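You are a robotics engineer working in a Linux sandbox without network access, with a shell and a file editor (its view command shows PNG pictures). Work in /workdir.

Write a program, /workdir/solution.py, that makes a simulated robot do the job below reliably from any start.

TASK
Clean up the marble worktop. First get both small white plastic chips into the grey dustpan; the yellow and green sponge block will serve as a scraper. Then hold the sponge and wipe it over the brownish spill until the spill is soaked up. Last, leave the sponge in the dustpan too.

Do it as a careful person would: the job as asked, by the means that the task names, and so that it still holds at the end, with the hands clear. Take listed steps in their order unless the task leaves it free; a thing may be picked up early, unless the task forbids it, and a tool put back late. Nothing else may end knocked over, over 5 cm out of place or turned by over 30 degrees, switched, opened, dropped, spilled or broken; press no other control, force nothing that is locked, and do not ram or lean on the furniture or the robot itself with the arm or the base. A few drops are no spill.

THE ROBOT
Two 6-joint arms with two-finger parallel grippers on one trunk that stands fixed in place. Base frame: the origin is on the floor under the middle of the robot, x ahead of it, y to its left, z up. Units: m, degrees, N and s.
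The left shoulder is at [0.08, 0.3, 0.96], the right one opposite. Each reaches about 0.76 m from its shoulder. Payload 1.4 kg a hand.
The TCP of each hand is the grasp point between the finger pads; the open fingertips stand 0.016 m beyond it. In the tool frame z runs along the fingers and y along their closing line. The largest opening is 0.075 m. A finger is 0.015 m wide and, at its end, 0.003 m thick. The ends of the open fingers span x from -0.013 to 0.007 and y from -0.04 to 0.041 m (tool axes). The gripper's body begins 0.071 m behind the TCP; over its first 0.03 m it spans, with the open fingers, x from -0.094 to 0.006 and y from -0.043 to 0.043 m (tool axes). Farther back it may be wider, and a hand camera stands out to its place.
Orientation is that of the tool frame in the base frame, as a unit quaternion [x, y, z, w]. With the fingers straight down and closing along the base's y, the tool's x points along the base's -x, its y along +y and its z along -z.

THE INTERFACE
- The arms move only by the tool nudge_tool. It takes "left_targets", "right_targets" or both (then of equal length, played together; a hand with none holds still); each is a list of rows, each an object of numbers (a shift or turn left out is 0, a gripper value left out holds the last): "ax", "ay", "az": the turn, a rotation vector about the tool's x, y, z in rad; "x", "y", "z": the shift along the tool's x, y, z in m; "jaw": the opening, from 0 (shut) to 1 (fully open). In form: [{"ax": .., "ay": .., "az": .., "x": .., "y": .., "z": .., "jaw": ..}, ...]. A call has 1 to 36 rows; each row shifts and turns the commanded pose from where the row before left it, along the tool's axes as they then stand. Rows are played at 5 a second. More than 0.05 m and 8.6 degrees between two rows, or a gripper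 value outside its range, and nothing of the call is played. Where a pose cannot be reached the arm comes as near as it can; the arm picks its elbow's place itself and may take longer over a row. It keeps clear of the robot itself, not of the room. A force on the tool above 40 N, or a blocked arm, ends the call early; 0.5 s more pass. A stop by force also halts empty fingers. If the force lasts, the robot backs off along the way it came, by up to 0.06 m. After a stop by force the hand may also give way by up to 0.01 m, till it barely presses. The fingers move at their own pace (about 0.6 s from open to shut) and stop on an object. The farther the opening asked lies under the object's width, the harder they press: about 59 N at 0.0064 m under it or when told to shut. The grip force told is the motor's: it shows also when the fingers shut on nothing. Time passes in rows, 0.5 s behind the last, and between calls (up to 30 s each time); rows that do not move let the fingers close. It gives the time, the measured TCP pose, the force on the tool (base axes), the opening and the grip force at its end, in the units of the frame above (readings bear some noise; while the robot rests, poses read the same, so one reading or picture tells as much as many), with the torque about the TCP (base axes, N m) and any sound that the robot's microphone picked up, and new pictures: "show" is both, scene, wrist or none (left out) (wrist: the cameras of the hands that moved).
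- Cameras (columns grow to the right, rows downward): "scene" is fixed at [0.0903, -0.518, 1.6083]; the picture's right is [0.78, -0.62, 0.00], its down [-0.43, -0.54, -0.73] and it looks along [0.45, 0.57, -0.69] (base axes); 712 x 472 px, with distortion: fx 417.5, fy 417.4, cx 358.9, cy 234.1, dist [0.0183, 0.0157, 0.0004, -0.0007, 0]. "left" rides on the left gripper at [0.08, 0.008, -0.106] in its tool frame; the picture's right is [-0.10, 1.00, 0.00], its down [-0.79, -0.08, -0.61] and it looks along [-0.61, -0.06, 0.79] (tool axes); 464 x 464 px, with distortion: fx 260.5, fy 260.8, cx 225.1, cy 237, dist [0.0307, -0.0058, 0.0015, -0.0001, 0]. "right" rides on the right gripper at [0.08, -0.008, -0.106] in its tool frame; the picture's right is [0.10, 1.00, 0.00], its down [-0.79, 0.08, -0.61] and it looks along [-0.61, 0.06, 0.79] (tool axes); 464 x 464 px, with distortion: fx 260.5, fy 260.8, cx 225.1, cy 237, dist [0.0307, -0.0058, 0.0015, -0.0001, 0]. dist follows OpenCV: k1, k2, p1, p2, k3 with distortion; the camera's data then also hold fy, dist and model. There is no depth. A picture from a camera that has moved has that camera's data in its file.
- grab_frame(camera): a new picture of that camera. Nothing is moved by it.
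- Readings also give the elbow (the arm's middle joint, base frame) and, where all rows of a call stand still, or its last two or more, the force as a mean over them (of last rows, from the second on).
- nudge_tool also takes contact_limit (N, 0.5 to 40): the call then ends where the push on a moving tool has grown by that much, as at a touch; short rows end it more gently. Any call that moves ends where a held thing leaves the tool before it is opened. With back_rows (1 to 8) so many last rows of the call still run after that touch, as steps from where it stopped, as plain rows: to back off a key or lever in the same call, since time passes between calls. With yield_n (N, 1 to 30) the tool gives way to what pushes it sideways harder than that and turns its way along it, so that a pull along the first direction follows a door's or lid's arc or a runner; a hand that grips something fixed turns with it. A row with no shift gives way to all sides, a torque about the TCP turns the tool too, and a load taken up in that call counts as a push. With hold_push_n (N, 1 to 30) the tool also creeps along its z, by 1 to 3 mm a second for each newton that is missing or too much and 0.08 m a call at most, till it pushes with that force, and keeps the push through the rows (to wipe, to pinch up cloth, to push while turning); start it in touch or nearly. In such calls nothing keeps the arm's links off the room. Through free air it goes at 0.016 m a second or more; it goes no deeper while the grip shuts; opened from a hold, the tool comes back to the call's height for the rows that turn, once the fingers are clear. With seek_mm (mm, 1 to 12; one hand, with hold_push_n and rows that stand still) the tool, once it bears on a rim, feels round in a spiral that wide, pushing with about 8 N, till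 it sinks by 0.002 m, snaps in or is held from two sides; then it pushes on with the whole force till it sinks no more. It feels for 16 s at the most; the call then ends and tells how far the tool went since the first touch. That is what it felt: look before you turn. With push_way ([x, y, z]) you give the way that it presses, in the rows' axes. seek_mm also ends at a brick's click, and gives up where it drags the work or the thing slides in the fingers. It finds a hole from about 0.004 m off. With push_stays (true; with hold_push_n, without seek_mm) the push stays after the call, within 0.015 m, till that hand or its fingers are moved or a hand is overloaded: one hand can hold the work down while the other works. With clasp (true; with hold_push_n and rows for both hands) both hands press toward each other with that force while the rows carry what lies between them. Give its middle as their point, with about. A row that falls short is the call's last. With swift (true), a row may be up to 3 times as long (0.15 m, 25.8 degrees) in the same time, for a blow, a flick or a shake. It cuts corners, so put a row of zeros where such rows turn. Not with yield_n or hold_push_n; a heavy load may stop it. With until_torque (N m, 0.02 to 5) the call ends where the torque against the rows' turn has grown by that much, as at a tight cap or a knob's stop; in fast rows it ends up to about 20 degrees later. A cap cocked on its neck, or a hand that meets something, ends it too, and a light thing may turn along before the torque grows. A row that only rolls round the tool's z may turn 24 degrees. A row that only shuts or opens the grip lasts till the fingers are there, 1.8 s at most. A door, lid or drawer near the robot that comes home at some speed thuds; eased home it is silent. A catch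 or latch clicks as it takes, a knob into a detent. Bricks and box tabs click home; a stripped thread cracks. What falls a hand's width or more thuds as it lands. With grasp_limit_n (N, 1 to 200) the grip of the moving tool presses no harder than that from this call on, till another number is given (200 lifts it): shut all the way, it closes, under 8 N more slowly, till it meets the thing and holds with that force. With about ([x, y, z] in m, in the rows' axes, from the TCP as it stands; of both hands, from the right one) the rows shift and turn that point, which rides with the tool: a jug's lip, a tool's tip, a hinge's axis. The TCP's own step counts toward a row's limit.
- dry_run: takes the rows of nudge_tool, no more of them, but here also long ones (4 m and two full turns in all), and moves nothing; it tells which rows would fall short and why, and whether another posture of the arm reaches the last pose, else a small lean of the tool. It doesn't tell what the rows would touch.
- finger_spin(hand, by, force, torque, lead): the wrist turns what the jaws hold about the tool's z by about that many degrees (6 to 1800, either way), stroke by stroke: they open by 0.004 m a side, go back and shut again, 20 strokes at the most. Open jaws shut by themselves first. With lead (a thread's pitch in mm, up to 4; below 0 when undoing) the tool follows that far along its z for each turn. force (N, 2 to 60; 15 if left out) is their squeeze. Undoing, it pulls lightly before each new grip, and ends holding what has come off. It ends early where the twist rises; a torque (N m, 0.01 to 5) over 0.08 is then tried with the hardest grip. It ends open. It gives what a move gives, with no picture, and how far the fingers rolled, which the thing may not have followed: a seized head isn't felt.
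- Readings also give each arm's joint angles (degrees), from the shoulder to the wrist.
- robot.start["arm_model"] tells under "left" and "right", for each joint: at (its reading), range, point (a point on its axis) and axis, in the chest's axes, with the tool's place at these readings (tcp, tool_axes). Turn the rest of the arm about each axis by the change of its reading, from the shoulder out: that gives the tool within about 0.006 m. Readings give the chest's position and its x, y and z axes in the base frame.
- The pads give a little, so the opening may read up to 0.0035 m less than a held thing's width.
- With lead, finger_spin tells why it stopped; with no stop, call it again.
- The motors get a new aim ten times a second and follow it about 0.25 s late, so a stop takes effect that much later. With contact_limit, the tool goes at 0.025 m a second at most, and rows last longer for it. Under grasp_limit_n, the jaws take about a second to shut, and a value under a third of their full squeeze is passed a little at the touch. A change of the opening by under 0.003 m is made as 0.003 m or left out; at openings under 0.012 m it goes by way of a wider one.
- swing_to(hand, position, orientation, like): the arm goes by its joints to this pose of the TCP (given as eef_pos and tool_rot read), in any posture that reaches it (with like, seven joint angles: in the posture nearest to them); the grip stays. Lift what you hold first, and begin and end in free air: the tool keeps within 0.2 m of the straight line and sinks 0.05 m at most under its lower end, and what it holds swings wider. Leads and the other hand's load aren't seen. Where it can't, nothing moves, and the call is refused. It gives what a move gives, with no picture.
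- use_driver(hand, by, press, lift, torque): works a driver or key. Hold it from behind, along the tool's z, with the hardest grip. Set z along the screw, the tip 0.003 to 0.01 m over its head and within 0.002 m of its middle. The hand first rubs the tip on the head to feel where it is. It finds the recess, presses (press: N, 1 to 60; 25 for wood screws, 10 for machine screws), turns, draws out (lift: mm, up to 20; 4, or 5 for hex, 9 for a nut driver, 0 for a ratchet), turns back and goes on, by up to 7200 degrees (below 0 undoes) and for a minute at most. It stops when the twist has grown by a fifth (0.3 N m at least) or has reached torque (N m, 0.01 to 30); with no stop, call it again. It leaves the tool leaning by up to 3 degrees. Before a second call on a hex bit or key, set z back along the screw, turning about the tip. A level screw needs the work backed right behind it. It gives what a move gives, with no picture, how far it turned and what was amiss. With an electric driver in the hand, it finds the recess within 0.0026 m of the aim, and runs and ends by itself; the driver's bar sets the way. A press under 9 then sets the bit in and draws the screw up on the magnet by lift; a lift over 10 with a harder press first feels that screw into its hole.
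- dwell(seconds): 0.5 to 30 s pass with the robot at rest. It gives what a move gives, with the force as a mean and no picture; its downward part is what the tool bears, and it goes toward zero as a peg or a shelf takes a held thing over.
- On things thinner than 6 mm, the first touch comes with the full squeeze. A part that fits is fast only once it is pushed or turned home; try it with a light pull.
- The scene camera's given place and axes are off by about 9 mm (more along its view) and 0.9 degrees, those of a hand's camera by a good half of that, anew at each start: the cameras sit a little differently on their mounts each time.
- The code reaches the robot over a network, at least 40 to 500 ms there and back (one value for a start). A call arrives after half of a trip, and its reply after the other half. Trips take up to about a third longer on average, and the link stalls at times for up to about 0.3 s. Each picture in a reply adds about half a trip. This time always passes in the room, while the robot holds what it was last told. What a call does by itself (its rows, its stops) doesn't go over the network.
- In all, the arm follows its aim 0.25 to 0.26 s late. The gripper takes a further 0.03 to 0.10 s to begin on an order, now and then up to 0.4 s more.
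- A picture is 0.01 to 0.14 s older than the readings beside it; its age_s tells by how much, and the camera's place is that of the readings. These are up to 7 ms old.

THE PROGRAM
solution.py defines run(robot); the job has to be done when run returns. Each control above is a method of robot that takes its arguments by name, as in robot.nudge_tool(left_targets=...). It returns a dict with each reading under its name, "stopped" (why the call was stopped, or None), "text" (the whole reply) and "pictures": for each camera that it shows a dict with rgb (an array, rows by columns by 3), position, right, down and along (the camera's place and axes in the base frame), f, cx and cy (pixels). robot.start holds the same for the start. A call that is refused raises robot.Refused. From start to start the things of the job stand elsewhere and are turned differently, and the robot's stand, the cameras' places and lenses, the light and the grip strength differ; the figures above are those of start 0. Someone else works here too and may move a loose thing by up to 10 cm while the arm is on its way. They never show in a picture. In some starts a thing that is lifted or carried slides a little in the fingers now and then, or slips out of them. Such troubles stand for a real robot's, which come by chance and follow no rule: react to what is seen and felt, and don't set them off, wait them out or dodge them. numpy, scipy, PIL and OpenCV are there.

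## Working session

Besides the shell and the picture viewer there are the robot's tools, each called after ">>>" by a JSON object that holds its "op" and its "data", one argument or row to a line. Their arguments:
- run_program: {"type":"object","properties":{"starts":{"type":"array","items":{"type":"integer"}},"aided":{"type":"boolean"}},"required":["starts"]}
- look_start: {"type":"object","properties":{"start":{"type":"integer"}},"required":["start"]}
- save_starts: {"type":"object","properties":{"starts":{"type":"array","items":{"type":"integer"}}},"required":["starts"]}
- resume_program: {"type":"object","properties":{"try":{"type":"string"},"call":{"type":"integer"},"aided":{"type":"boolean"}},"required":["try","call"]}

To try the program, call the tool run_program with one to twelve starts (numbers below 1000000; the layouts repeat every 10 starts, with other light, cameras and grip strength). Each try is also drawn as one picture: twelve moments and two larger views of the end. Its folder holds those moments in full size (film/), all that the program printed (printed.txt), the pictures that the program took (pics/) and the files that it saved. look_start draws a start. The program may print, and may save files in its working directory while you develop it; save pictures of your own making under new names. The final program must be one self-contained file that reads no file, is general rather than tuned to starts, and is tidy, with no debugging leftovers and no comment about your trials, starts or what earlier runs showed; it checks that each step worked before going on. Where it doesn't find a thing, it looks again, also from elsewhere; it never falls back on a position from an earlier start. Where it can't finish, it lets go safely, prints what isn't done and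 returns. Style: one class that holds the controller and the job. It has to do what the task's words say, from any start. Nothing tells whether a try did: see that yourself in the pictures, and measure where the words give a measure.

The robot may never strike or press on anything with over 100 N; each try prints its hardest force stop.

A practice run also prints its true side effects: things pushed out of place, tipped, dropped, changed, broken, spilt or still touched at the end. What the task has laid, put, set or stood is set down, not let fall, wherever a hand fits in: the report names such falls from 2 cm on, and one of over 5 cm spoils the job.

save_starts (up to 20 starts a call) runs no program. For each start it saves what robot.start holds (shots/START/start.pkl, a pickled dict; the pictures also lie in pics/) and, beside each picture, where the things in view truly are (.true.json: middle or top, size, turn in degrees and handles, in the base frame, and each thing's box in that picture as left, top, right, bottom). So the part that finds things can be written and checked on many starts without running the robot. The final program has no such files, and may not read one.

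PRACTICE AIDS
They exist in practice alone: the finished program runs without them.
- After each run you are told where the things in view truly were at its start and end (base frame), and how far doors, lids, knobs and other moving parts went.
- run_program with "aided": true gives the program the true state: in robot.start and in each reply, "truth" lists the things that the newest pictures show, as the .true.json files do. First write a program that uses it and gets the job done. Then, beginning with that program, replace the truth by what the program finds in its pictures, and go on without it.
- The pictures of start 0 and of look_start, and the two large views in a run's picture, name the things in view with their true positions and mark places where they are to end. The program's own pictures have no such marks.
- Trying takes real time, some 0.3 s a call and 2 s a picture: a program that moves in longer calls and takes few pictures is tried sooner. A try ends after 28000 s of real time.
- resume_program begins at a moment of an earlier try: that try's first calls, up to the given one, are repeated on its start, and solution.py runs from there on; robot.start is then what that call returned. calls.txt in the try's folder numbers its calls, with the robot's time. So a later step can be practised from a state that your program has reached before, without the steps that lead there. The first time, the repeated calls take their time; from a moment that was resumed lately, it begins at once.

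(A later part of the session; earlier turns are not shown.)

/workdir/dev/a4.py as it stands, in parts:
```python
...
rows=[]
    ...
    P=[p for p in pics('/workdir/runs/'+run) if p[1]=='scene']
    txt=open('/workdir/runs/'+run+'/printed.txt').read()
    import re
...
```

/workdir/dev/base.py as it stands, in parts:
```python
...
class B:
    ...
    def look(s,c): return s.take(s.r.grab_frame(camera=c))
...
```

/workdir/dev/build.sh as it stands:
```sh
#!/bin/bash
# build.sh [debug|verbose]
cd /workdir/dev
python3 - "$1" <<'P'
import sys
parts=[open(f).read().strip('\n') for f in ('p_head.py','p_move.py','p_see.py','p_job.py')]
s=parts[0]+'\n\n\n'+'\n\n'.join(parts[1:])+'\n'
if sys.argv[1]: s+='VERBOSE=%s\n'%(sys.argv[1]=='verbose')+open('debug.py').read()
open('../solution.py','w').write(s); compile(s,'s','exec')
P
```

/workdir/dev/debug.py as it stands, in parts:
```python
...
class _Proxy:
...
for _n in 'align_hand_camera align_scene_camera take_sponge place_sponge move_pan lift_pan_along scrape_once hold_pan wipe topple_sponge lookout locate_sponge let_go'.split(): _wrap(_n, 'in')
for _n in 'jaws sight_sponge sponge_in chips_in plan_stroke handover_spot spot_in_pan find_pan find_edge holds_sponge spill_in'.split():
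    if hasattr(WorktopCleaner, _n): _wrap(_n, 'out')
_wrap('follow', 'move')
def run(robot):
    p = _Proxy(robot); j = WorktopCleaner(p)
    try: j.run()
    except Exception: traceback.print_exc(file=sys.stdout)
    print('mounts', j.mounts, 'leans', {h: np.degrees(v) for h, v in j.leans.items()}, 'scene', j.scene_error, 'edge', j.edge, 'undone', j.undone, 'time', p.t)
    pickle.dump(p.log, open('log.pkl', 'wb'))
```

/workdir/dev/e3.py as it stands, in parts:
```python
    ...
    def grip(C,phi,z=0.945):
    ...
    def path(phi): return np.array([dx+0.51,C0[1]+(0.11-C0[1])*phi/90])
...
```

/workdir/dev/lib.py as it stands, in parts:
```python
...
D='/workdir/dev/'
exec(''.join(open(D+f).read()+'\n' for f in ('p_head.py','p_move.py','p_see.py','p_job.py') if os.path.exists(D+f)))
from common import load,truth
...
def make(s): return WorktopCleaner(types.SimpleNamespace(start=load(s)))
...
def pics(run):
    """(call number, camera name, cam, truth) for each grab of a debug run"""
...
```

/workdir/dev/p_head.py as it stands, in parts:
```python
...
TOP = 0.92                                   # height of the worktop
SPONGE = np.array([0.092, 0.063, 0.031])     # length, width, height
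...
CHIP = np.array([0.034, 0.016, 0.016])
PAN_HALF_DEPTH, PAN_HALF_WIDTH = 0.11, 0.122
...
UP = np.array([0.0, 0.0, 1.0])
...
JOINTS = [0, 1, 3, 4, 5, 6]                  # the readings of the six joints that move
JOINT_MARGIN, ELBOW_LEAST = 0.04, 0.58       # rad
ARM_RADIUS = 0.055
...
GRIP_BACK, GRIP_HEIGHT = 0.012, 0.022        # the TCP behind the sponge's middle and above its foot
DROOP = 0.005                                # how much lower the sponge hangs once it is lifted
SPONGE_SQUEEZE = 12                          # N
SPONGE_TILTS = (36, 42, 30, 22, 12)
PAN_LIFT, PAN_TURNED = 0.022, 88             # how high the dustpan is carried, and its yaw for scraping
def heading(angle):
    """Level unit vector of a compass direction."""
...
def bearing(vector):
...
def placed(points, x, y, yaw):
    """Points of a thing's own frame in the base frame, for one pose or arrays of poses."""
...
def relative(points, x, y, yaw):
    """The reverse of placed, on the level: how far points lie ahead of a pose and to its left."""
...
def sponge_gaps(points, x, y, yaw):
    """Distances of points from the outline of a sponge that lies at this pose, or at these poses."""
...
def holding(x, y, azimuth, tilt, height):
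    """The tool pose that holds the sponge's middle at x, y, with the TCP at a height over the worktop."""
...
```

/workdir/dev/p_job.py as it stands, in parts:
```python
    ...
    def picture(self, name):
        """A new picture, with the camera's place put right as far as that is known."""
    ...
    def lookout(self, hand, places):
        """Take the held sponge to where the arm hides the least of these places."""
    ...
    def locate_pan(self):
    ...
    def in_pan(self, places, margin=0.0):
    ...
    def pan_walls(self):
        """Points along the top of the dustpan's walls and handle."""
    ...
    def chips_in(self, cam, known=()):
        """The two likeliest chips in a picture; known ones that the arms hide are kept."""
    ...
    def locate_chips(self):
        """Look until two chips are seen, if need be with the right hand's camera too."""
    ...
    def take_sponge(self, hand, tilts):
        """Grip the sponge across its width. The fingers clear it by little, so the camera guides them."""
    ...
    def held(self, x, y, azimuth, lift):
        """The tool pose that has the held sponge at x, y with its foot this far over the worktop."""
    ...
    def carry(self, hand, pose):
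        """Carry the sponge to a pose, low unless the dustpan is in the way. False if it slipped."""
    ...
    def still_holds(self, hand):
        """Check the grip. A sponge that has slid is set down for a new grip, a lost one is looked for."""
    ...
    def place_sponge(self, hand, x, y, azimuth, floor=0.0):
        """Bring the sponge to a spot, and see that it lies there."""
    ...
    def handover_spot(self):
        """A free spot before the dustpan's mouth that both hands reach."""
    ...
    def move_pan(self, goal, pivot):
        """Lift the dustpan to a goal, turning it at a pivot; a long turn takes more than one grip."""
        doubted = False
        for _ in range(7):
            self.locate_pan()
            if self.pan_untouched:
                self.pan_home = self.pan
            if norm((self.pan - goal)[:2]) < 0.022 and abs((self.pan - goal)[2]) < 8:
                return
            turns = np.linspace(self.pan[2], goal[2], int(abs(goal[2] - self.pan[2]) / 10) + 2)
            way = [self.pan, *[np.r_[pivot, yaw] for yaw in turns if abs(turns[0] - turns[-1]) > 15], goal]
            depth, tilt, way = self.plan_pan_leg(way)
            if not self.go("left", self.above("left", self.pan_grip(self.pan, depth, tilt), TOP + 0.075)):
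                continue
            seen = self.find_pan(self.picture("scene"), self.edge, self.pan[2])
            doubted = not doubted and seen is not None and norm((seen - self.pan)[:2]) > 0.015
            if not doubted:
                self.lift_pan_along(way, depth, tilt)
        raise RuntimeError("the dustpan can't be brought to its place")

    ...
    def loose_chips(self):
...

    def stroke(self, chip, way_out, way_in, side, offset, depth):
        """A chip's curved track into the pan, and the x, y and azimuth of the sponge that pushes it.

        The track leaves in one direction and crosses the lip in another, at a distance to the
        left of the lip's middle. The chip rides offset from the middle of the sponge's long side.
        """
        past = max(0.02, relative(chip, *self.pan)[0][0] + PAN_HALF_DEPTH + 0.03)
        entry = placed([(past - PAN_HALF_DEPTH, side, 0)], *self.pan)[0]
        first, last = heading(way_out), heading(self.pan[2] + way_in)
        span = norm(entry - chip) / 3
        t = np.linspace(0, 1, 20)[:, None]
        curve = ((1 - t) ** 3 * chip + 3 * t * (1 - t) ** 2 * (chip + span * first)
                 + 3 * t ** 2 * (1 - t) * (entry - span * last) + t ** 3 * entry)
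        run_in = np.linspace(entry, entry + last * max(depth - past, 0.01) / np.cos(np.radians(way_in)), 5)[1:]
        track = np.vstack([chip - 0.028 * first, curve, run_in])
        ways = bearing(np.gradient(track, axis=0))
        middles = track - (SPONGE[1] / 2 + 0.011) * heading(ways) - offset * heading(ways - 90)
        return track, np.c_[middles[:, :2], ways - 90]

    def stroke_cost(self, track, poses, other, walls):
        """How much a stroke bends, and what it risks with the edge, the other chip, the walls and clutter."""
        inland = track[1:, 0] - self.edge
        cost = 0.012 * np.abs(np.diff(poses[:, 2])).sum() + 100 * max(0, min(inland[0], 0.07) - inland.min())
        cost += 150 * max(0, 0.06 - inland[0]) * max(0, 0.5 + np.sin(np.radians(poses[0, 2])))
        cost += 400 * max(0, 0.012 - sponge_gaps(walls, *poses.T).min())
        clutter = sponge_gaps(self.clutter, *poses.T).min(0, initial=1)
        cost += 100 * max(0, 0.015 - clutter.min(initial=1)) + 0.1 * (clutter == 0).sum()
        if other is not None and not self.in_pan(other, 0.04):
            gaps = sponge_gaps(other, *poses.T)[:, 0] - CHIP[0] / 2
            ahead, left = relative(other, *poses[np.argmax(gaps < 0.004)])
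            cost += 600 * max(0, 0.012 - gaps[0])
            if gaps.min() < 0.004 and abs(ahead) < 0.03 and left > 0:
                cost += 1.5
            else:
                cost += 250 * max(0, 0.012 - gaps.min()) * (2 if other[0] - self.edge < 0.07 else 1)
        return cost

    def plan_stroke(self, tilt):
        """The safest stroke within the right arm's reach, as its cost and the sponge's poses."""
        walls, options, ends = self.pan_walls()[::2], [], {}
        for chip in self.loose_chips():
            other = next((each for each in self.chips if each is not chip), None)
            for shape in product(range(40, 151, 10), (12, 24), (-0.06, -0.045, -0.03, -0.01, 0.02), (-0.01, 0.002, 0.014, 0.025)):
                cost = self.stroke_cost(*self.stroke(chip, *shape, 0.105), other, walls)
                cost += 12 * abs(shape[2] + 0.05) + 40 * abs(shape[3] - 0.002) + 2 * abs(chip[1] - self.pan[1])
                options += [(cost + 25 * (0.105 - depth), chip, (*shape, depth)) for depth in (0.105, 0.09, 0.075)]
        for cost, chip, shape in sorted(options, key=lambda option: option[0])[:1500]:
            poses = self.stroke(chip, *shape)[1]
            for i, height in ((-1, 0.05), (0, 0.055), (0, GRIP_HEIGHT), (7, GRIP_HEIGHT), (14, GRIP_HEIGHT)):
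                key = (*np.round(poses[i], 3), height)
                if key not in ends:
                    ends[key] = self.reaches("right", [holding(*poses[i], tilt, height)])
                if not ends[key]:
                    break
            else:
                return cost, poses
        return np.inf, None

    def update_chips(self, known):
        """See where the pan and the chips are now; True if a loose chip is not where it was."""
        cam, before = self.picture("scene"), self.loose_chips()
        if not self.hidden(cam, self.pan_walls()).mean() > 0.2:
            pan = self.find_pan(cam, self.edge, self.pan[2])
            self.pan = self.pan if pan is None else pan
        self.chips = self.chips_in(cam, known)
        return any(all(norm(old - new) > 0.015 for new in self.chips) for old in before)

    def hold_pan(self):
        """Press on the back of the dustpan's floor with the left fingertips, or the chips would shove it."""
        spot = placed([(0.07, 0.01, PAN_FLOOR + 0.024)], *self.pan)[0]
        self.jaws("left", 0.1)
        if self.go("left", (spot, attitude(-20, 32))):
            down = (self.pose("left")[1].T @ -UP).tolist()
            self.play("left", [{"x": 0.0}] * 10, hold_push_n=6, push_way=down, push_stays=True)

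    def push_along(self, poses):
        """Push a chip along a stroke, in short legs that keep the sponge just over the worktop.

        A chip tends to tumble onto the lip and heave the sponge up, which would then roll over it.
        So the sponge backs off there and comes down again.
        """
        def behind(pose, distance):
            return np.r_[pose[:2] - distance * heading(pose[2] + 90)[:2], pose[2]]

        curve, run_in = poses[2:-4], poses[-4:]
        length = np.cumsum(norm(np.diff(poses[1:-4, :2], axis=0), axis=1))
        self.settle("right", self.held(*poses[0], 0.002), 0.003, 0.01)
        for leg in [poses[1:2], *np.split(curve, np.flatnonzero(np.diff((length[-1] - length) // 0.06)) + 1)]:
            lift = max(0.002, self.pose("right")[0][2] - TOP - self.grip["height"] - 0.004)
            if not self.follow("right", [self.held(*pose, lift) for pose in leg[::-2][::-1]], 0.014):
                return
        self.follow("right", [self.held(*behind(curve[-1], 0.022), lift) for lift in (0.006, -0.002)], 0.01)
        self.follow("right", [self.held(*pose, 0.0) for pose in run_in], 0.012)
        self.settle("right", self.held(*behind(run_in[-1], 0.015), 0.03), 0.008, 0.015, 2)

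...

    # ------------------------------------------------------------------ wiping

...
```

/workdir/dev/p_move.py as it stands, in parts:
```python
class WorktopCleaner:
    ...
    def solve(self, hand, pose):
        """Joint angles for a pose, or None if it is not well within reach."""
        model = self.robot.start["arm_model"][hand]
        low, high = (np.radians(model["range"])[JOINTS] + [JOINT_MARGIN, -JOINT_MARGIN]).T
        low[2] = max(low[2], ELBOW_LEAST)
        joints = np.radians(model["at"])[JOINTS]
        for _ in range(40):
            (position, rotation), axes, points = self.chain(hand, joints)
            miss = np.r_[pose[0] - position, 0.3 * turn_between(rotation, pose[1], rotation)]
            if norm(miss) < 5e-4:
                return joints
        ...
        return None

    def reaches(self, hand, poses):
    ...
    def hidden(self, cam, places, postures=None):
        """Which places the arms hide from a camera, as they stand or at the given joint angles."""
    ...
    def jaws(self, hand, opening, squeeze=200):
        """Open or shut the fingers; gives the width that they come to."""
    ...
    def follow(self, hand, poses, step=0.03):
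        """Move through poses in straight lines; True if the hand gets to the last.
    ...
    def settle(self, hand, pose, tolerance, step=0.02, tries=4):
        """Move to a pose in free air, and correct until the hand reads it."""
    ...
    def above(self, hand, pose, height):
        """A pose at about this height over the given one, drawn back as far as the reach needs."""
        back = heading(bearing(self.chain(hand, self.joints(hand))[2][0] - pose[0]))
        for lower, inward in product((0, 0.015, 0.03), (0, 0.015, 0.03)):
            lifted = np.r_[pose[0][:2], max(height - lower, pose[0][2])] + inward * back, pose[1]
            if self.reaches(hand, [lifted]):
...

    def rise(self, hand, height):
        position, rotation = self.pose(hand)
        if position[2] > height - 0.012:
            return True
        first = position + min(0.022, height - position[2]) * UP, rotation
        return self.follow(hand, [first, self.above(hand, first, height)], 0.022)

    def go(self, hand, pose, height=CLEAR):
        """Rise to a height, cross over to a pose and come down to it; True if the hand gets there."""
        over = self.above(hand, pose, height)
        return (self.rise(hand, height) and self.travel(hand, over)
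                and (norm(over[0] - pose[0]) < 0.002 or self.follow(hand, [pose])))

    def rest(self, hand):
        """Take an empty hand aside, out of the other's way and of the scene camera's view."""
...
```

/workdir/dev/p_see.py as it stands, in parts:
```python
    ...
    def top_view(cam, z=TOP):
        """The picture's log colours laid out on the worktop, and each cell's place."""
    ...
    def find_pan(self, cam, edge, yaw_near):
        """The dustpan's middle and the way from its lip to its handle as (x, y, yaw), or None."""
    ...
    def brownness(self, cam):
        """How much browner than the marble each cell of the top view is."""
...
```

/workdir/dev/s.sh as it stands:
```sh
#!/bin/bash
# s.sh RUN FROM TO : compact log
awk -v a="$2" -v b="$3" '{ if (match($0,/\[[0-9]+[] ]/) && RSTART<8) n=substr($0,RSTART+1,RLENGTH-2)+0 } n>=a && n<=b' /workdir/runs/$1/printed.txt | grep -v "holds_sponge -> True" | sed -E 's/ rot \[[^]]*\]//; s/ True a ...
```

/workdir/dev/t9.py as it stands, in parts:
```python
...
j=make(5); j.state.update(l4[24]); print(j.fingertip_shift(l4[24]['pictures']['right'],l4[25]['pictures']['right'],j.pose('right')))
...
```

View /tmp/v.png

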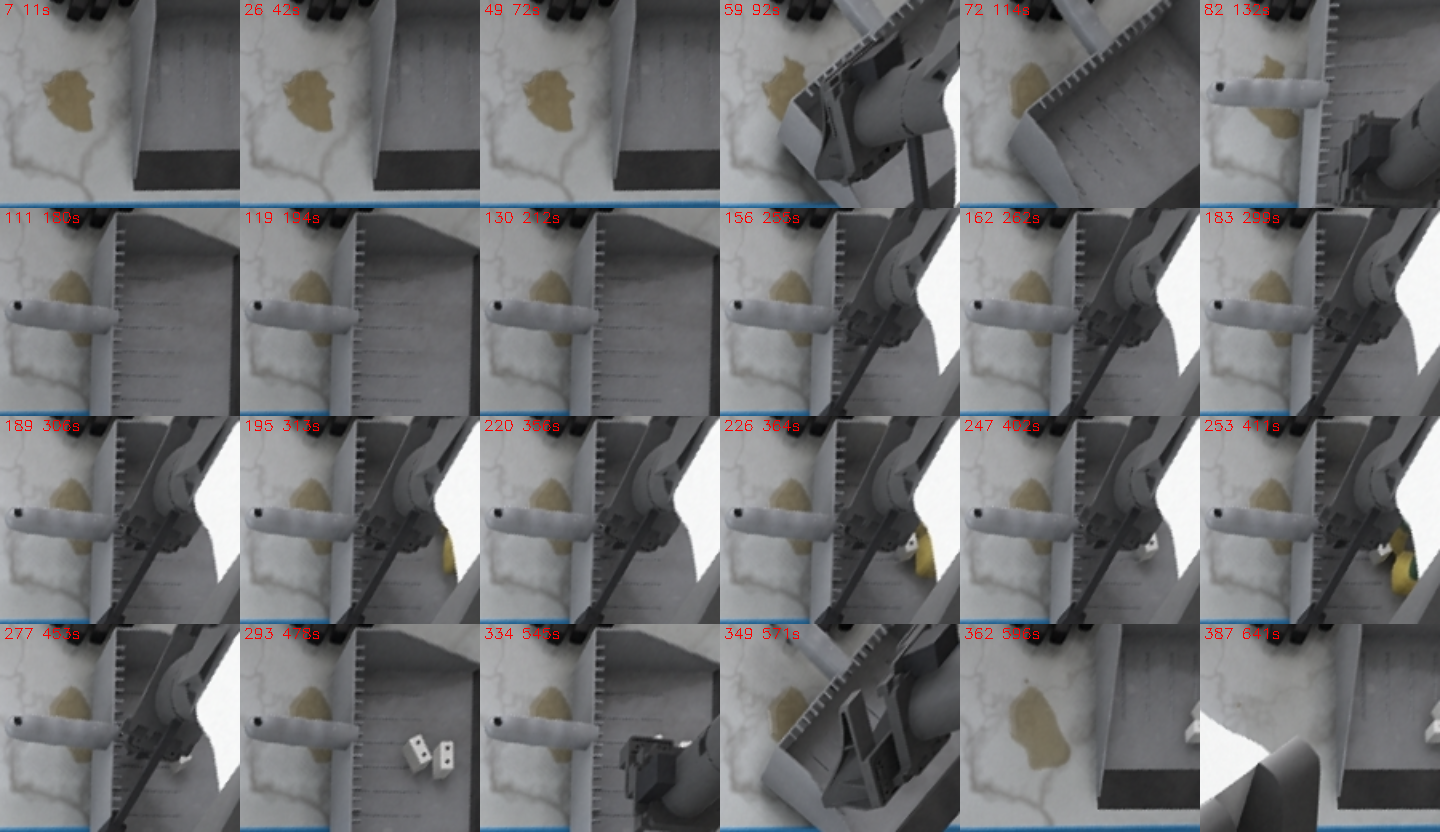

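```bash
cd /workdir/dev; python3 - <<'E'
s=open('p_job.py').read()
a=s.index('    def stroke(self, chip'); b=s.index('    def stroke_cost')
s=s[:a]+'''    def stroke(self, chip, way_out, way_in, slant, side, offset, depth):
        """A chip's track into the pan, and the x, y and azimuth of the sponge that pushes it.

        The track leaves in one direction and curves into another, at a distance to the left of the
        lip's middle. It then crosses the lip at a slant to the sponge's face: that turns a chip
        broadside, where it would jam end-on. The chip rides offset from the middle of that face.
        """
        def inside(place):
            return relative(place, *self.pan)[0][0] + PAN_HALF_DEPTH

        def onward(start, way, goal):
            length = max(goal - inside(start), 0.01) / np.cos(np.radians(way))
            return np.linspace(start, start + length * heading(self.pan[2] + way), LAST_STEPS + 1)[1:]

        if inside(chip) < -0.055:
            entry = placed([(-0.04 - PAN_HALF_DEPTH, side, 0)], *self.pan)[0]
            first, last, span = heading(way_out), heading(self.pan[2] + way_in), norm(entry - chip) / 3
            t = np.linspace(0, 1, 16)[:, None]
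            track = np.vstack([chip - 0.028 * first, (1 - t) ** 3 * chip + 3 * t * (1 - t) ** 2 * (chip + span * first)
                               + 3 * t ** 2 * (1 - t) * (entry - span * last) + t ** 3 * entry])
            ways = bearing(np.gradient(track, axis=0))
        else:
            track, ways = np.array([chip - 0.035 * heading(self.pan[2] + way_in + slant), chip]), []
        track = np.vstack([track, onward(track[-1], way_in + slant, 0.02)])
        track = np.vstack([track, onward(track[-1], way_in, depth)])
        ways = np.r_[ways, np.full(len(track) - len(ways), self.pan[2] + way_in)]
        middles = track - (SPONGE[1] / 2 + 0.011) * heading(ways) - offset * heading(ways - 90)
        return track, np.c_[middles[:, :2], ways - 90]

'''+s[b:]
s=s.replace('''        clutter = sponge_gaps(self.clutter''','''        cost += 200 * max(0, np.abs(relative(track[-2 * LAST_STEPS:], *self.pan)[1]).max() + 0.04 - PAN_HALF_WIDTH)
        clutter = sponge_gaps(self.clutter''')
s=s.replace('''        if other is not None and not self.in_pan(other, 0.04):
''','''        if other is not None and self.in_pan(other, 0.04):
            cost += 15 * max(0, 0.045 - norm(track[-1] - other))
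        elif other is not None:
''')
a=s.index('    def plan_stroke'); b=s.index('    def update_chips')
s=s[:a]+'''    def plan_stroke(self, tilt):
        """The sponge's poses for the safest stroke within the right arm's reach."""
        walls, options, reached = self.pan_walls()[::2], [], {}
        for chip in self.loose_chips():
            other = next((each for each in self.chips if each is not chip), None)
            for shape in product(range(40, 151, 10), (12, 24), (-45, 35), (-0.07, -0.045, -0.02, 0.005, 0.03), (-0.01, 0.006, 0.022)):
                track, poses = self.stroke(chip, *shape, 0.105)
                cost = self.stroke_cost(track, poses, other, walls) + 2 * abs(chip[1] - self.pan[1]) + 0.5 * (shape[2] > 0)
                cost += 12 * abs(relative(track[-1], *self.pan)[1][0] + 0.04) + 40 * abs(shape[4] - 0.006)
                options += [(cost + 25 * (0.105 - depth), chip, (*shape, depth)) for depth in (0.105, 0.09, 0.075)]
        for _, chip, shape in sorted(options, key=lambda option: option[0])[:2500]:
            poses = self.stroke(chip, *shape)[1]
            for pose, height in [(poses[-1], 0.05), (poses[0], 0.055), *product(poses[::5], [GRIP_HEIGHT + DROOP])]:
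                key = (*np.round(pose, 3), height)
                if key not in reached:
                    reached[key] = self.reaches("right", [holding(*pose, tilt, height)])
                if not reached[key]:
                    break
            else:
                return poses
        raise RuntimeError("a chip is out of reach")

'''+s[b:]
a=s.index('    def update_chips'); b=s.index('    def hold_pan')
s=s[:a]+'''    def update_chips(self, known):
        """See where the dustpan and the chips are now."""
        cam = self.picture("scene")
        if not self.hidden(cam, self.pan_walls()).mean() > 0.2:
            pan = self.find_pan(cam, self.edge, self.pan[2])
            self.pan = self.pan if pan is None else pan
        self.chips = self.chips_in(cam, known)

    def survey(self, known):
        """Clear the scene camera's view of the chips and their way to the dustpan, and look."""
        if self.grip:
            self.lookout("right", np.vstack([np.linspace(chip, np.r_[self.pan[:2], TOP], 6) for chip in self.chips]))
        if not self.grip:
            self.rest("right")
        self.update_chips(known)

'''+s[b:]
a=s.index('        curve, run_in = poses[2:-4]'); b=s.index('    # ------------------------------------------------------------------ wiping')
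s=s[:a]+'''        curve, (crossing, run_in) = poses[2:-2 * LAST_STEPS], np.split(poses[-2 * LAST_STEPS:], 2)
        count = int(norm(np.diff(curve[:, :2], axis=0), axis=1).sum() / 0.06) + 1
        self.settle("right", self.held(*poses[0], 0.002), 0.003, 0.01)
        for leg in filter(len, [poses[1:2], *np.array_split(curve, count), crossing]):
            lift = max(0.002, self.pose("right")[0][2] - TOP - self.grip["height"] - 0.004)
            if not self.follow("right", [self.held(*pose, lift) for pose in leg[::-2][::-1]], 0.014):
                break
        else:
            self.follow("right", [self.held(*behind(crossing[-1], 0.024), 0.005)], 0.012)
            self.settle("right", self.held(*behind(crossing[-1], 0.024), -0.001), 0.004, 0.01, 2)
            self.follow("right", [self.held(*pose, 0.0) for pose in run_in], 0.012)
        position, rotation = self.pose("right")
        self.settle("right", (np.r_[position[:2] - 0.015 * rotation[:2, 1], TOP + self.grip["height"] + 0.03], rotation),
                    0.008, 0.015, 3)

    def scrape_once(self):
        poses = self.plan_stroke(self.grip["tilt"])
        self.hold_pan()
        if self.carry("right", self.held(*poses[0], 0.03)):
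            self.push_along(poses)
            self.still_holds("right")
        self.rest("left")
        self.jaws("left", 1.0)
        self.survey([chip for chip in self.chips if sponge_gaps(chip, *poses.T).min() > CHIP[0]])

    def scrape_chips(self):
        for _ in range(12):
            if not self.loose_chips():
                if self.grip:
                    self.place_sponge("right", *self.handover_spot())
                self.rest("right")
                if len(self.chips) < 2:
                    self.locate_chips()
                if not self.loose_chips():
                    return
            elif self.grip:
                self.scrape_once()
            else:
                self.take_sponge("right", (42,))
                self.survey(self.chips)
        raise RuntimeError("a chip won't go into the dustpan")

'''+s[b:]
s=s.replace('''        self.locate_pan()
        self.locate_chips()
        self.clutter =''','''        self.locate_pan()
        self.clutter =''')
open('p_job.py','w').write(s)

s=open('p_head.py').read()
s=s.replace('JOINT_MARGIN, ELBOW_LEAST = 0.04, 0.58       # rad','JOINT_MARGINS = np.array([2, 2, 31, 7, 2, 2])  # kept from the joints\' ends; most at the stretched elbow')
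s=s.replace('SPONGE_TILTS =','LAST_STEPS = 3                               # a stroke\'s poses across the lip, and again beyond it\nSPONGE_TILTS =')
open('p_head.py','w').write(s)
s=open('p_move.py').read()
s=s.replace('''        low, high = (np.radians(model["range"])[JOINTS] + [JOINT_MARGIN, -JOINT_MARGIN]).T
        low[2] = max(low[2], ELBOW_LEAST)
''','''        low, high = np.radians(np.array(model["range"])[JOINTS].T + [JOINT_MARGINS, -JOINT_MARGINS])
''')
a=s.index('    def rise('); b=s.index('    def go(')
s=s[:a]+'''    def rise(self, hand, height):
        """Lift the hand to about a height, at first straight up; True if it gets there."""
        position, rotation = self.pose(hand)
        first = position + np.clip(height - position[2], 0, 0.022) * UP, rotation
        top = self.above(hand, first, height)
        way = [first, top] if self.reaches(hand, [first]) else [top]
        for _ in range(4):
            if self.pose(hand)[0][2] > top[0][2] - 0.012:
                return True
            self.follow(hand, way, 0.022)
            way = [top]
        return False

'''+s[b:]
s=s.replace("for lower, inward in product((0, 0.015, 0.03), (0, 0.015, 0.03)):","for lower, inward in (*product((0, 0.015, 0.03), (0, 0.015, 0.03)), (0.03, 0.06)):")
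open('p_move.py','w').write(s)
E
cat t9.py
```

```text
from lib import *
l4=pickle.load(open('../runs/004_start5/log.pkl','rb'))
j=make(5); j.state.update(l4[24]); print(j.fingertip_shift(l4[24]['pictures']['right'],l4[25]['pictures']['right'],j.pose('right')))
for s in range(10):
    j=make(s); T=truth(s); j.edge=0.492 if s==1 else 0.442
    pan=[t for t in T if t['name']=='dustpan'][0]['centre']; home=np.array([pan[0]-0.0615,pan[1],0])
    pivot=np.array([j.edge+0.068,0.11]); 
    for a,goal in ((home,np.r_[pivot,90]),(np.r_[pivot,90],home)):
      if s<2:
        j.pan=a
        for k in range(4):
            t0=time.time()
            turns = np.linspace(j.pan[2], goal[2], int(abs(goal[2] - j.pan[2]) / 10) + 2)
            way = [j.pan, *[np.r_[pivot, yaw] for yaw in turns if abs(turns[0] - turns[-1]) > 15], goal]
            d,t,w=j.plan_pan_leg(way); print('  leg',d,t,w[-1],'%.1fs'%(time.time()-t0)); j.pan=w[-1]
            if norm(j.pan-goal)<1e-6: break
    j.pan=np.r_[pivot,90]; j.chips=[np.r_[t['centre'][:2],TOP] for t in T if t['name']=='corner block']
    j.clutter=j.find_clutter(load(s)['pictures']['scene'],j.edge); t0=time.time()
    print(s,'hand',j.handover_spot(),'%.1fs'%(time.time()-t0),len(j.clutter),j.chips)
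    for tilt in (42,36):
        ch=list(j.chips)
        for k in range(2):
            t0=time.time(); c,p=j.plan_stroke(tilt)
            if p is None: print('   none'); break
            print('   ',tilt,'%.2f'%c,p[0],p[10],p[-1],'%.1fs'%(time.time()-t0))
            i=int(np.argmin([norm(x[:2]-p[1,:2]-0.043*heading(p[1,2]+90)[:2]) for x in j.chips])); j.chips[i]=np.r_[p[-1,:2],TOP]+0.043*heading(p[-1,2]+90)
        j.chips=ch
```

```bash
cd /workdir/dev; python3 - <<'E'
s=open('t9.py').read()
s=s[:s.index('l4=')]+s[s.index('for s in range(10)'):]
s=s.replace("np.r_[pivot,90]","np.r_[pivot,88]").replace("if s<2:","if s<4:").replace("for tilt in (42,36)","for tilt in (42,)")
s=s.replace("c,p=j.plan_stroke(tilt)","p=j.plan_stroke(tilt)").replace("'%.2f'%c,p[0],p[10],p[-1]","p[0],p[-7],p[-4],p[-1]")
open('t9.py','w').write(s)
E
python3 t9.py | cut -c1-170; sed -i 's/plan_stroke handover_spot/handover_spot/' debug.py; ./build.sh verbose
```

```text
  leg 0.13 36 [ 0.51   0.11  39.111] 0.1s
  leg 0.13 6 [ 0.51  0.11 88.  ] 0.3s
  leg 0.13 6 [ 0.51   0.11  48.889] 0.1s
  leg 0.13 36 [0.567 0.04  0.   ] 0.2s
0 hand [  0.502  -0.07  -15.   ] 0.0s 247 [array([ 0.648, -0.13 ,  0.92 ]), array([ 0.648, -0.298,  0.92 ])]
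    42 [ 0.651 -0.372 20.   ] [ 0.545 -0.089 21.926] [ 0.57 -0.03 22.  ] [ 0.536  0.056 22.   ] 0.6s
    42 [ 0.651 -0.204 20.   ] [ 0.564 -0.089 14.948] [ 0.498 -0.026 10.   ] [ 0.483  0.06  10.   ] 0.8s
  leg 0.115 45 [ 0.56   0.11  39.111] 0.1s
  leg 0.1 6 [ 0.56  0.11 88.  ] 0.2s
  leg 0.13 6 [ 0.56   0.11  48.889] 0.1s
  leg 0.115 45 [ 0.617 -0.06   0.   ] 0.3s
1 hand [  0.542  -0.07  -30.   ] 0.2s 294 [array([ 0.636, -0.285,  0.92 ]), array([ 0.546, -0.377,  0.92 ])]
    42 [ 0.627 -0.358 10.   ] [ 0.57  -0.088 21.23 ] [ 0.595 -0.029 22.   ] [ 0.561  0.057 22.   ] 0.7s
    42 [  0.492  -0.427 -30.   ] [ 0.569 -0.088 19.866] [ 0.595 -0.029 22.   ] [ 0.561  0.057 22.   ] 0.4s
  leg 0.13 36 [ 0.51   0.11  39.111] 0.1s
  leg 0.13 6 [ 0.51  0.11 88.  ] 0.3s
  leg 0.13 6 [ 0.51   0.11  48.889] 0.1s
  leg 0.13 36 [ 0.567 -0.01   0.   ] 0.2s
2 hand [  0.502  -0.07  -15.   ] 0.0s 360 [array([ 0.584, -0.17 ,  0.92 ]), array([ 0.619, -0.295,  0.92 ])]
    42 [  0.55   -0.236 -10.   ] [ 0.546 -0.089 22.537] [ 0.57 -0.03 22.  ] [ 0.536  0.056 22.   ] 0.7s
    42 [ 0.637 -0.363 20.   ] [ 0.527 -0.083 11.347] [ 0.567 -0.025 10.   ] [ 0.555  0.046 10.   ] 0.3s
  leg 0.13 36 [ 0.51   0.11  39.111] 0.1s
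  leg 0.13 6 [ 0.51  0.11 88.  ] 0.3s
  leg 0.13 6 [ 0.51   0.11  48.889] 0.1s
  leg 0.13 36 [ 0.567 -0.01   0.   ] 0.2s
3 hand [  0.502  -0.07  -15.   ] 0.0s 378 [array([ 0.553, -0.315,  0.92 ]), array([ 0.624, -0.283,  0.92 ])]
    42 [ 0.547 -0.386  0.   ] [ 0.526 -0.084  9.832] [ 0.567 -0.025 10.   ] [ 0.555  0.046 10.   ] 0.7s
    42 [ 0.642 -0.351 20.   ] [ 0.535 -0.082 22.175] [ 0.56  -0.023 22.   ] [ 0.525  0.063 22.   ] 0.3s
4 hand [  0.502  -0.07  -15.   ] 0.0s 347 [array([ 0.48 , -0.227,  0.92 ]), array([ 0.595, -0.157,  0.92 ])]
    42 [ 0.625 -0.221 30.   ] [ 0.536 -0.082 23.24 ] [ 0.56  -0.023 22.   ] [ 0.525  0.063 22.   ] 0.6s
    42 [  0.44   -0.285 -30.   ] [ 0.525 -0.084  7.923] [ 0.567 -0.025 10.   ] [ 0.555  0.046 10.   ] 0.3s
5 hand [  0.502  -0.07  -15.   ] 0.0s 312 [array([ 0.661, -0.21 ,  0.92 ]), array([ 0.644, -0.325,  0.92 ])]
    42 [ 0.647 -0.399 20.   ] [ 0.512 -0.087 11.803] [ 0.552 -0.028 10.   ] [ 0.536  0.058 10.   ] 0.7s
    42 [ 0.664 -0.284 20.   ] [ 0.547 -0.089 24.303] [ 0.57 -0.03 22.  ] [ 0.536  0.056 22.   ] 0.3s
6 hand [  0.502  -0.07  -15.   ] 0.0s 341 [array([ 0.658, -0.285,  0.92 ]), array([ 0.463, -0.243,  0.92 ])]
    42 [  0.423  -0.301 -30.   ] [ 0.5   -0.083  8.506] [ 0.542 -0.024 10.   ] [ 0.527  0.062 10.   ] 0.7s
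    42 [ 0.664 -0.355 10.   ] [ 0.529 -0.083 13.523] [ 0.567 -0.025 10.   ] [ 0.555  0.046 10.   ] 0.4s
7 hand [  0.502  -0.07  -15.   ] 0.0s 452 [array([ 0.47 , -0.252,  0.92 ]), array([ 0.532, -0.324,  0.92 ])]
    42 [  0.43  -0.31 -30.  ] [ 0.5   -0.083  8.917] [ 0.542 -0.024 10.   ] [ 0.527  0.062 10.   ] 0.7s
    42 [ 0.526 -0.395  0.   ] [ 0.525 -0.084  8.993] [ 0.567 -0.025 10.   ] [ 0.555  0.046 10.   ] 0.3s
8 hand [ 0.502 -0.06   0.   ] 0.0s 238 [array([ 0.52 , -0.132,  0.92 ]), array([ 0.544, -0.175,  0.92 ])]
    42 [ 0.55  -0.245 10.   ] [ 0.526 -0.084  9.647] [ 0.567 -0.025 10.   ] [ 0.555  0.046 10.   ] 0.6s
    42 [  0.502  -0.2   -10.   ] [ 0.533 -0.083 19.244] [ 0.56  -0.023 22.   ] [ 0.525  0.063 22.   ] 0.3s
9 hand [  0.502  -0.07  -15.   ] 0.0s 330 [array([ 0.597, -0.217,  0.92 ]), array([ 0.63, -0.27,  0.92])]
    42 [ 0.648 -0.338 20.   ] [ 0.536 -0.082 22.63 ] [ 0.56  -0.023 22.   ] [ 0.525  0.063 22.   ] 0.6s
    42 [ 0.627 -0.281 30.   ] [ 0.527 -0.083 11.109] [ 0.567 -0.025 10.   ] [ 0.555  0.046 10.   ] 0.3s
```

```bash
cd /workdir/dev; python3 - <<'E'
s=open('debug.py').read()
a=s.index('def run(robot):')
s=s[:a]+'''def run(robot):
    import io, contextlib
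    p = _Proxy(robot); j = WorktopCleaner(p); buf = io.StringIO()
    with contextlib.redirect_stdout(buf):
        try: j.run()
        except Exception: traceback.print_exc(file=sys.stdout)
        print('mounts', j.mounts, 'leans', {h: np.degrees(v) for h, v in j.leans.items()}, 'scene', j.scene_error, 'edge', j.edge)
    t = buf.getvalue(); open('dbg.txt', 'w').write(t)
    print('undone', len(j.undone), {k: t.count('] ' + k) for k in ('take_sponge', 'scrape_once', 'lift_pan_along', 'wipe ', 'holds_sponge -> False', 'locate_sponge', 'topple')}, '!!', t.count('!!'), [l for l in t.split('\\n') if l.startswith('Stopped') or 'Error' in l])
    pickle.dump(p.log, open('log.pkl', 'wb'))
'''
open('debug.py','w').write(s)
E
sed -i 's/printed.txt/dbg.txt/' s.sh a4.py; ./build.sh verbose
```

```text
(no output)
```

>>> {"op": "run_program", "data": {
  "starts": [1,2,3,4,5,6,7,8,9],
  "aided": true
}}

```text
start 1: the program ran to its end; ended at 152 s after 102 calls; force stops 1, the hardest at 40 N; side effects: dustpan was pushed out of place; glove was pushed out of place; picture: runs/011_start1/film.png
truly, at the start (base frame, m): corner block middle [0.636, -0.285, 0.928], turned 59.0 degrees; dustpan middle [0.678, -0.06, 0.952], turned -180.0 degrees; corner block middle [0.546, -0.377, 0.928], turned 39.0 degrees; sponge middle [0.571, 0.269, 0.936]; work glove middle [0.796, 0.323, 0.929]; work glove middle [0.83, -0.23, 0.929]
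truly, at the end (base frame, m): corner block middle [0.636, -0.285, 0.928], turned 59.0 degrees; dustpan middle [0.647, 0.136, 0.952], turned -108.0 degrees; corner block middle [0.546, -0.377, 0.928], turned 39.0 degrees; sponge middle [0.568, 0.443, 0.936]
truly, parts that move: worktop drill direction switch slides from -4 (shut) to 4 (open) mm: 4 at the start, 4 to 4 on the way, 4 at the end; worktop drill trigger slides from 0 (shut) to 7 (open) mm: -0 at the start, -0 to -0 on the way, -0 at the end
undone 4 {'take_sponge': 1, 'scrape_once': 0, 'lift_pan_along': 3, 'wipe ': 0, 'holds_sponge -> False': 0, 'locate_sponge': 0, 'topple': 0} !! 4 ['Stopped: the dustpan is out of reach. Not done: scrape the chips into the dustpan; put the dustpan back; wipe up the spill; leave the sponge in the dustpan.']

start 2: the program ran to its end; ended at 231 s after 124 calls; force stops 0; side effects: dustpan was pushed out of place; picture: runs/011_start2/film.png
truly, at the start (base frame, m): corner block middle [0.584, -0.17, 0.928], turned 69.0 degrees; dustpan middle [0.628, -0.01, 0.952], turned -180.0 degrees; corner block middle [0.619, -0.295, 0.928], turned -41.0 degrees; sponge middle [0.587, 0.327, 0.936]; work glove middle [0.746, 0.373, 0.929]
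truly, at the end (base frame, m): corner block middle [0.584, -0.17, 0.928], turned 69.0 degrees; dustpan middle [0.558, 0.148, 0.952], turned -141.0 degrees; corner block middle [0.619, -0.295, 0.928], turned -41.0 degrees; sponge middle [0.509, 0.454, 0.936]
truly, parts that move: worktop drill trigger slides from 0 (shut) to 7 (open) mm: -0 at the start, -0 to -0 on the way, -0 at the end; worktop drill direction switch slides from -4 (shut) to 4 (open) mm: 4 at the start, 4 to 4 on the way, 4 at the end
undone 4 {'take_sponge': 1, 'scrape_once': 0, 'lift_pan_along': 4, 'wipe ': 0, 'holds_sponge -> False': 0, 'locate_sponge': 0, 'topple': 0} !! 0 ["Stopped: the dustpan can't be brought to its place. Not done: scrape the chips into the dustpan; put the dustpan back; wipe up the spill; leave the sponge in the dustpan."]

start 3: the program ran to its end; ended at 473 s after 326 calls; force stops 0; side effects: none; picture: runs/011_start3/film.png
truly, at the start (base frame, m): corner block middle [0.553, -0.315, 0.928], turned 73.0 degrees; dustpan middle [0.628, -0.01, 0.952], turned -180.0 degrees; corner block middle [0.624, -0.283, 0.928], turned 111.0 degrees; sponge middle [0.502, 0.409, 0.936]; work glove middle [0.746, 0.373, 0.929]
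truly, at the end (base frame, m): corner block middle [0.551, -0.013, 0.932], turned -83.0 degrees; dustpan middle [0.627, -0.011, 0.952], turned -178.0 degrees; corner block middle [0.535, -0.015, 0.932], turned 97.0 degrees; sponge middle [0.596, 0.037, 0.94]
truly, parts that move: worktop drill trigger slides from 0 (shut) to 7 (open) mm: -0 at the start, -0 to -0 on the way, -0 at the end; worktop drill direction switch slides from -4 (shut) to 4 (open) mm: 4 at the start, 4 to 4 on the way, 4 at the end
undone 0 {'take_sponge': 5, 'scrape_once': 2, 'lift_pan_along': 4, 'wipe ': 1, 'holds_sponge -> False': 0, 'locate_sponge': 0, 'topple': 0} !! 2 []

start 4: the program ran to its end; ended at 273 s after 202 calls; force stops 0; side effects: dustpan was pushed out of place; picture: runs/011_start4/film.png
truly, at the start (base frame, m): corner block middle [0.48, -0.227, 0.928], turned -73.0 degrees; dustpan middle [0.628, -0.01, 0.952], turned -180.0 degrees; corner block middle [0.595, -0.157, 0.928], turned 168.0 degrees; sponge middle [0.565, 0.408, 0.936]; work glove middle [0.746, 0.373, 0.929]
truly, at the end (base frame, m): corner block middle [0.519, 0.096, 0.932], turned 33.0 degrees; dustpan middle [0.505, 0.178, 0.952], turned -91.0 degrees; corner block middle [0.496, 0.1, 0.932], turned -147.0 degrees; sponge middle [0.517, -0.447, 0.936]
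truly, parts that move: worktop drill direction switch slides from -4 (shut) to 4 (open) mm: 4 at the start, 4 to 4 on the way, 4 at the end; worktop drill trigger slides from 0 (shut) to 7 (open) mm: -0 at the start, -0 to -0 on the way, -0 at the end; top near drawer runner slides from 0 (shut) to 400 (open) mm: 0 at the start, 0 to 0 on the way, 0 at the end
undone 4 {'take_sponge': 3, 'scrape_once': 3, 'lift_pan_along': 2, 'wipe ': 0, 'holds_sponge -> False': 0, 'locate_sponge': 0, 'topple': 0} !! 0 ['Stopped: a chip is out of reach. Not done: scrape the chips into the dustpan; put the dustpan back; wipe up the spill; leave the sponge in the dustpan.']

start 5: the program ran to its end; ended at 432 s after 322 calls; force stops 0; side effects: dustpan was pushed out of place; picture: runs/011_start5/film.png
truly, at the start (base frame, m): corner block middle [0.661, -0.21, 0.928], turned -22.0 degrees; dustpan middle [0.628, -0.01, 0.952], turned -180.0 degrees; corner block middle [0.644, -0.325, 0.928], turned -76.0 degrees; sponge middle [0.496, 0.407, 0.936]
truly, at the end (base frame, m): corner block middle [0.501, 0.099, 0.932], turned 39.0 degrees; dustpan middle [0.512, 0.192, 0.952], turned -69.0 degrees; corner block middle [0.475, 0.085, 0.932], turned 99.0 degrees; sponge middle [0.515, 0.456, 0.936]
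truly, parts that move: worktop drill direction switch slides from -4 (shut) to 4 (open) mm: 4 at the start, 4 to 4 on the way, 4 at the end; worktop drill trigger slides from 0 (shut) to 7 (open) mm: -0 at the start, -0 to -0 on the way, -0 at the end
undone 3 {'take_sponge': 4, 'scrape_once': 2, 'lift_pan_along': 2, 'wipe ': 0, 'holds_sponge -> False': 0, 'locate_sponge': 0, 'topple': 0} !! 9 ['Stopped: the dustpan is out of reach. Not done: put the dustpan back; wipe up the spill; leave the sponge in the dustpan.']

start 6: the program ran to its end; ended at 707 s after 506 calls; force stops 0; side effects: none; picture: runs/011_start6/film.png
truly, at the start (base frame, m): corner block middle [0.658, -0.285, 0.928], turned -128.0 degrees; dustpan middle [0.628, -0.01, 0.952], turned -180.0 degrees; corner block middle [0.463, -0.243, 0.928], turned -43.0 degrees; sponge middle [0.576, 0.402, 0.936]; work glove middle [0.746, 0.373, 0.929]
truly, at the end (base frame, m): corner block middle [0.538, -0.021, 0.932], turned 129.0 degrees; dustpan middle [0.629, -0.013, 0.952], turned 177.0 degrees; corner block middle [0.554, -0.001, 0.932], turned -87.0 degrees; sponge middle [0.605, 0.039, 0.94]
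truly, parts that move: worktop drill direction switch slides from -4 (shut) to 4 (open) mm: 4 at the start, 4 to 4 on the way, 4 at the end; worktop drill trigger slides from 0 (shut) to 7 (open) mm: -0 at the start, -0 to -0 on the way, -0 at the end; top near drawer runner slides from 0 (shut) to 400 (open) mm: 0 at the start, 0 to 0 on the way, 0 at the end
undone 0 {'take_sponge': 5, 'scrape_once': 7, 'lift_pan_along': 4, 'wipe ': 1, 'holds_sponge -> False': 0, 'locate_sponge': 0, 'topple': 0} !! 0 []

start 7: the program ran to its end; ended at 660 s after 363 calls; force stops 0; side effects: none; picture: runs/011_start7/film.png
truly, at the start (base frame, m): corner block middle [0.47, -0.252, 0.928], turned -84.0 degrees; dustpan middle [0.628, -0.01, 0.952], turned -180.0 degrees; corner block middle [0.532, -0.324, 0.928], turned -94.0 degrees; sponge middle [0.561, 0.324, 0.936]; work glove middle [0.746, 0.373, 0.929]
truly, at the end (base frame, m): corner block middle [0.58, -0.029, 0.951], turned -92.0 degrees; dustpan middle [0.641, -0.031, 0.96], turned -178.0 degrees; corner block middle [0.495, -0.142, 0.937], turned -59.0 degrees; sponge middle [0.567, -0.078, 0.962]
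truly, parts that move: worktop drill direction switch slides from -4 (shut) to 4 (open) mm: 4 at the start, 4 to 4 on the way, 4 at the end; worktop drill trigger slides from 0 (shut) to 7 (open) mm: -0 at the start, -0 to -0 on the way, -0 at the end; top near drawer runner slides from 0 (shut) to 400 (open) mm: 0 at the start, 0 to 0 on the way, 0 at the end
undone 1 {'take_sponge': 6, 'scrape_once': 2, 'lift_pan_along': 5, 'wipe ': 1, 'holds_sponge -> False': 0, 'locate_sponge': 0, 'topple': 0} !! 2 ["Stopped: the hand can't get over the sponge. Not done: leave the sponge in the dustpan."]

start 8: the program ran to its end; ended at 508 s after 310 calls; force stops 0; side effects: none; picture: runs/011_start8/film.png
truly, at the start (base frame, m): corner block middle [0.52, -0.132, 0.928], turned 75.0 degrees; dustpan middle [0.628, 0.04, 0.952], turned -180.0 degrees; corner block middle [0.544, -0.175, 0.928], turned 11.0 degrees; sponge middle [0.496, 0.41, 0.936]; top near drawer runner middle [0.705, -0.356, 0.818], slid to 0.0 (shut 0.0, open 0.4)
truly, at the end (base frame, m): corner block middle [0.549, 0.092, 0.932], turned 94.0 degrees; dustpan middle [0.634, 0.032, 0.952], turned 180.0 degrees; corner block middle [0.564, 0.045, 0.932], turned -89.0 degrees; sponge middle [0.554, -0.027, 0.941]
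truly, parts that move: top near drawer runner slides from 0 (shut) to 400 (open) mm: 0 at the start, 0 to 0 on the way, 0 at the end; worktop drill trigger slides from 0 (shut) to 7 (open) mm: -0 at the start, -0 to -0 on the way, -0 at the end; worktop drill direction switch slides from -4 (shut) to 4 (open) mm: 4 at the start, 4 to 4 on the way, 4 at the end
undone 0 {'take_sponge': 5, 'scrape_once': 2, 'lift_pan_along': 4, 'wipe ': 1, 'holds_sponge -> False': 0, 'locate_sponge': 0, 'topple': 0} !! 2 []

start 9: the program ran to its end; ended at 437 s after 295 calls; force stops 0; side effects: none; picture: runs/011_start9/film.png
truly, at the start (base frame, m): corner block middle [0.597, -0.217, 0.928], turned -141.0 degrees; dustpan middle [0.628, -0.06, 0.952], turned -180.0 degrees; corner block middle [0.63, -0.27, 0.928], turned -66.0 degrees; sponge middle [0.526, 0.254, 0.936]; work glove middle [0.746, 0.323, 0.929]
truly, at the end (base frame, m): corner block middle [0.543, -0.006, 0.932], turned 42.0 degrees; dustpan middle [0.625, -0.063, 0.952], turned 180.0 degrees; corner block middle [0.555, -0.064, 0.932], turned -147.0 degrees; sponge middle [0.513, 0.446, 0.936]
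truly, parts that move: worktop drill direction switch slides from -4 (shut) to 4 (open) mm: 4 at the start, 4 to 4 on the way, 4 at the end; worktop drill trigger slides from 0 (shut) to 7 (open) mm: -0 at the start, -0 to -0 on the way, -0 at the end; middle near drawer runner slides from 0 (shut) to 400 (open) mm: 0 at the start, 0 to 0 on the way, 0 at the end
undone 2 {'take_sponge': 4, 'scrape_once': 2, 'lift_pan_along': 5, 'wipe ': 0, 'holds_sponge -> False': 0, 'locate_sponge': 0, 'topple': 0} !! 0 ["Stopped: the spill can't be found. Not done: wipe up the spill; leave the sponge in the dustpan."]
```

```bash
cd /workdir; cat > dev/a4.py <<'E'
import sys; sys.path.insert(0,'/workdir/dev')
from lib import *
import re
rows=[]
for run in sys.argv[1:]:
    P=[p for p in pics('/workdir/runs/'+run) if p[1]=='scene']
    txt=open('/workdir/runs/'+run+'/dbg.txt').read()
    ns=[int(n) for n in re.findall(r'\[(\d+)\] spill_in',txt)]
    j=make(0); ims=[]
    sel=[p for p in P if p[0] in ns] or P[-1:]
    for n,name,cam,tr,st in [P[0],sel[0],sel[-1]]:
        v,g=j.top_view(cam); im=np.nan_to_num(np.exp(v)-8)[35:185,230:470][::-1,::-1]
        ims.append(cv2.resize(np.clip(im,0,255),None,fx=1.5,fy=1.5))
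    t=j.brownness(sel[0][2])[0]-j.brownness(P[0][2])[0].clip(None,0.1); t=np.clip(t[35:185,230:470][::-1,::-1]*1000,0,255)
    ims.append(cv2.resize(np.dstack([t]*3),None,fx=1.5,fy=1.5))
    rows.append(np.hstack(ims))
cv2.imwrite('/tmp/v.png',np.vstack(rows).astype(np.uint8)[...,::-1])
E
rm -f /tmp/v.png; python3 dev/a4.py 011_start9 011_start3 011_start6 011_start7
```

```text
(no output)
```

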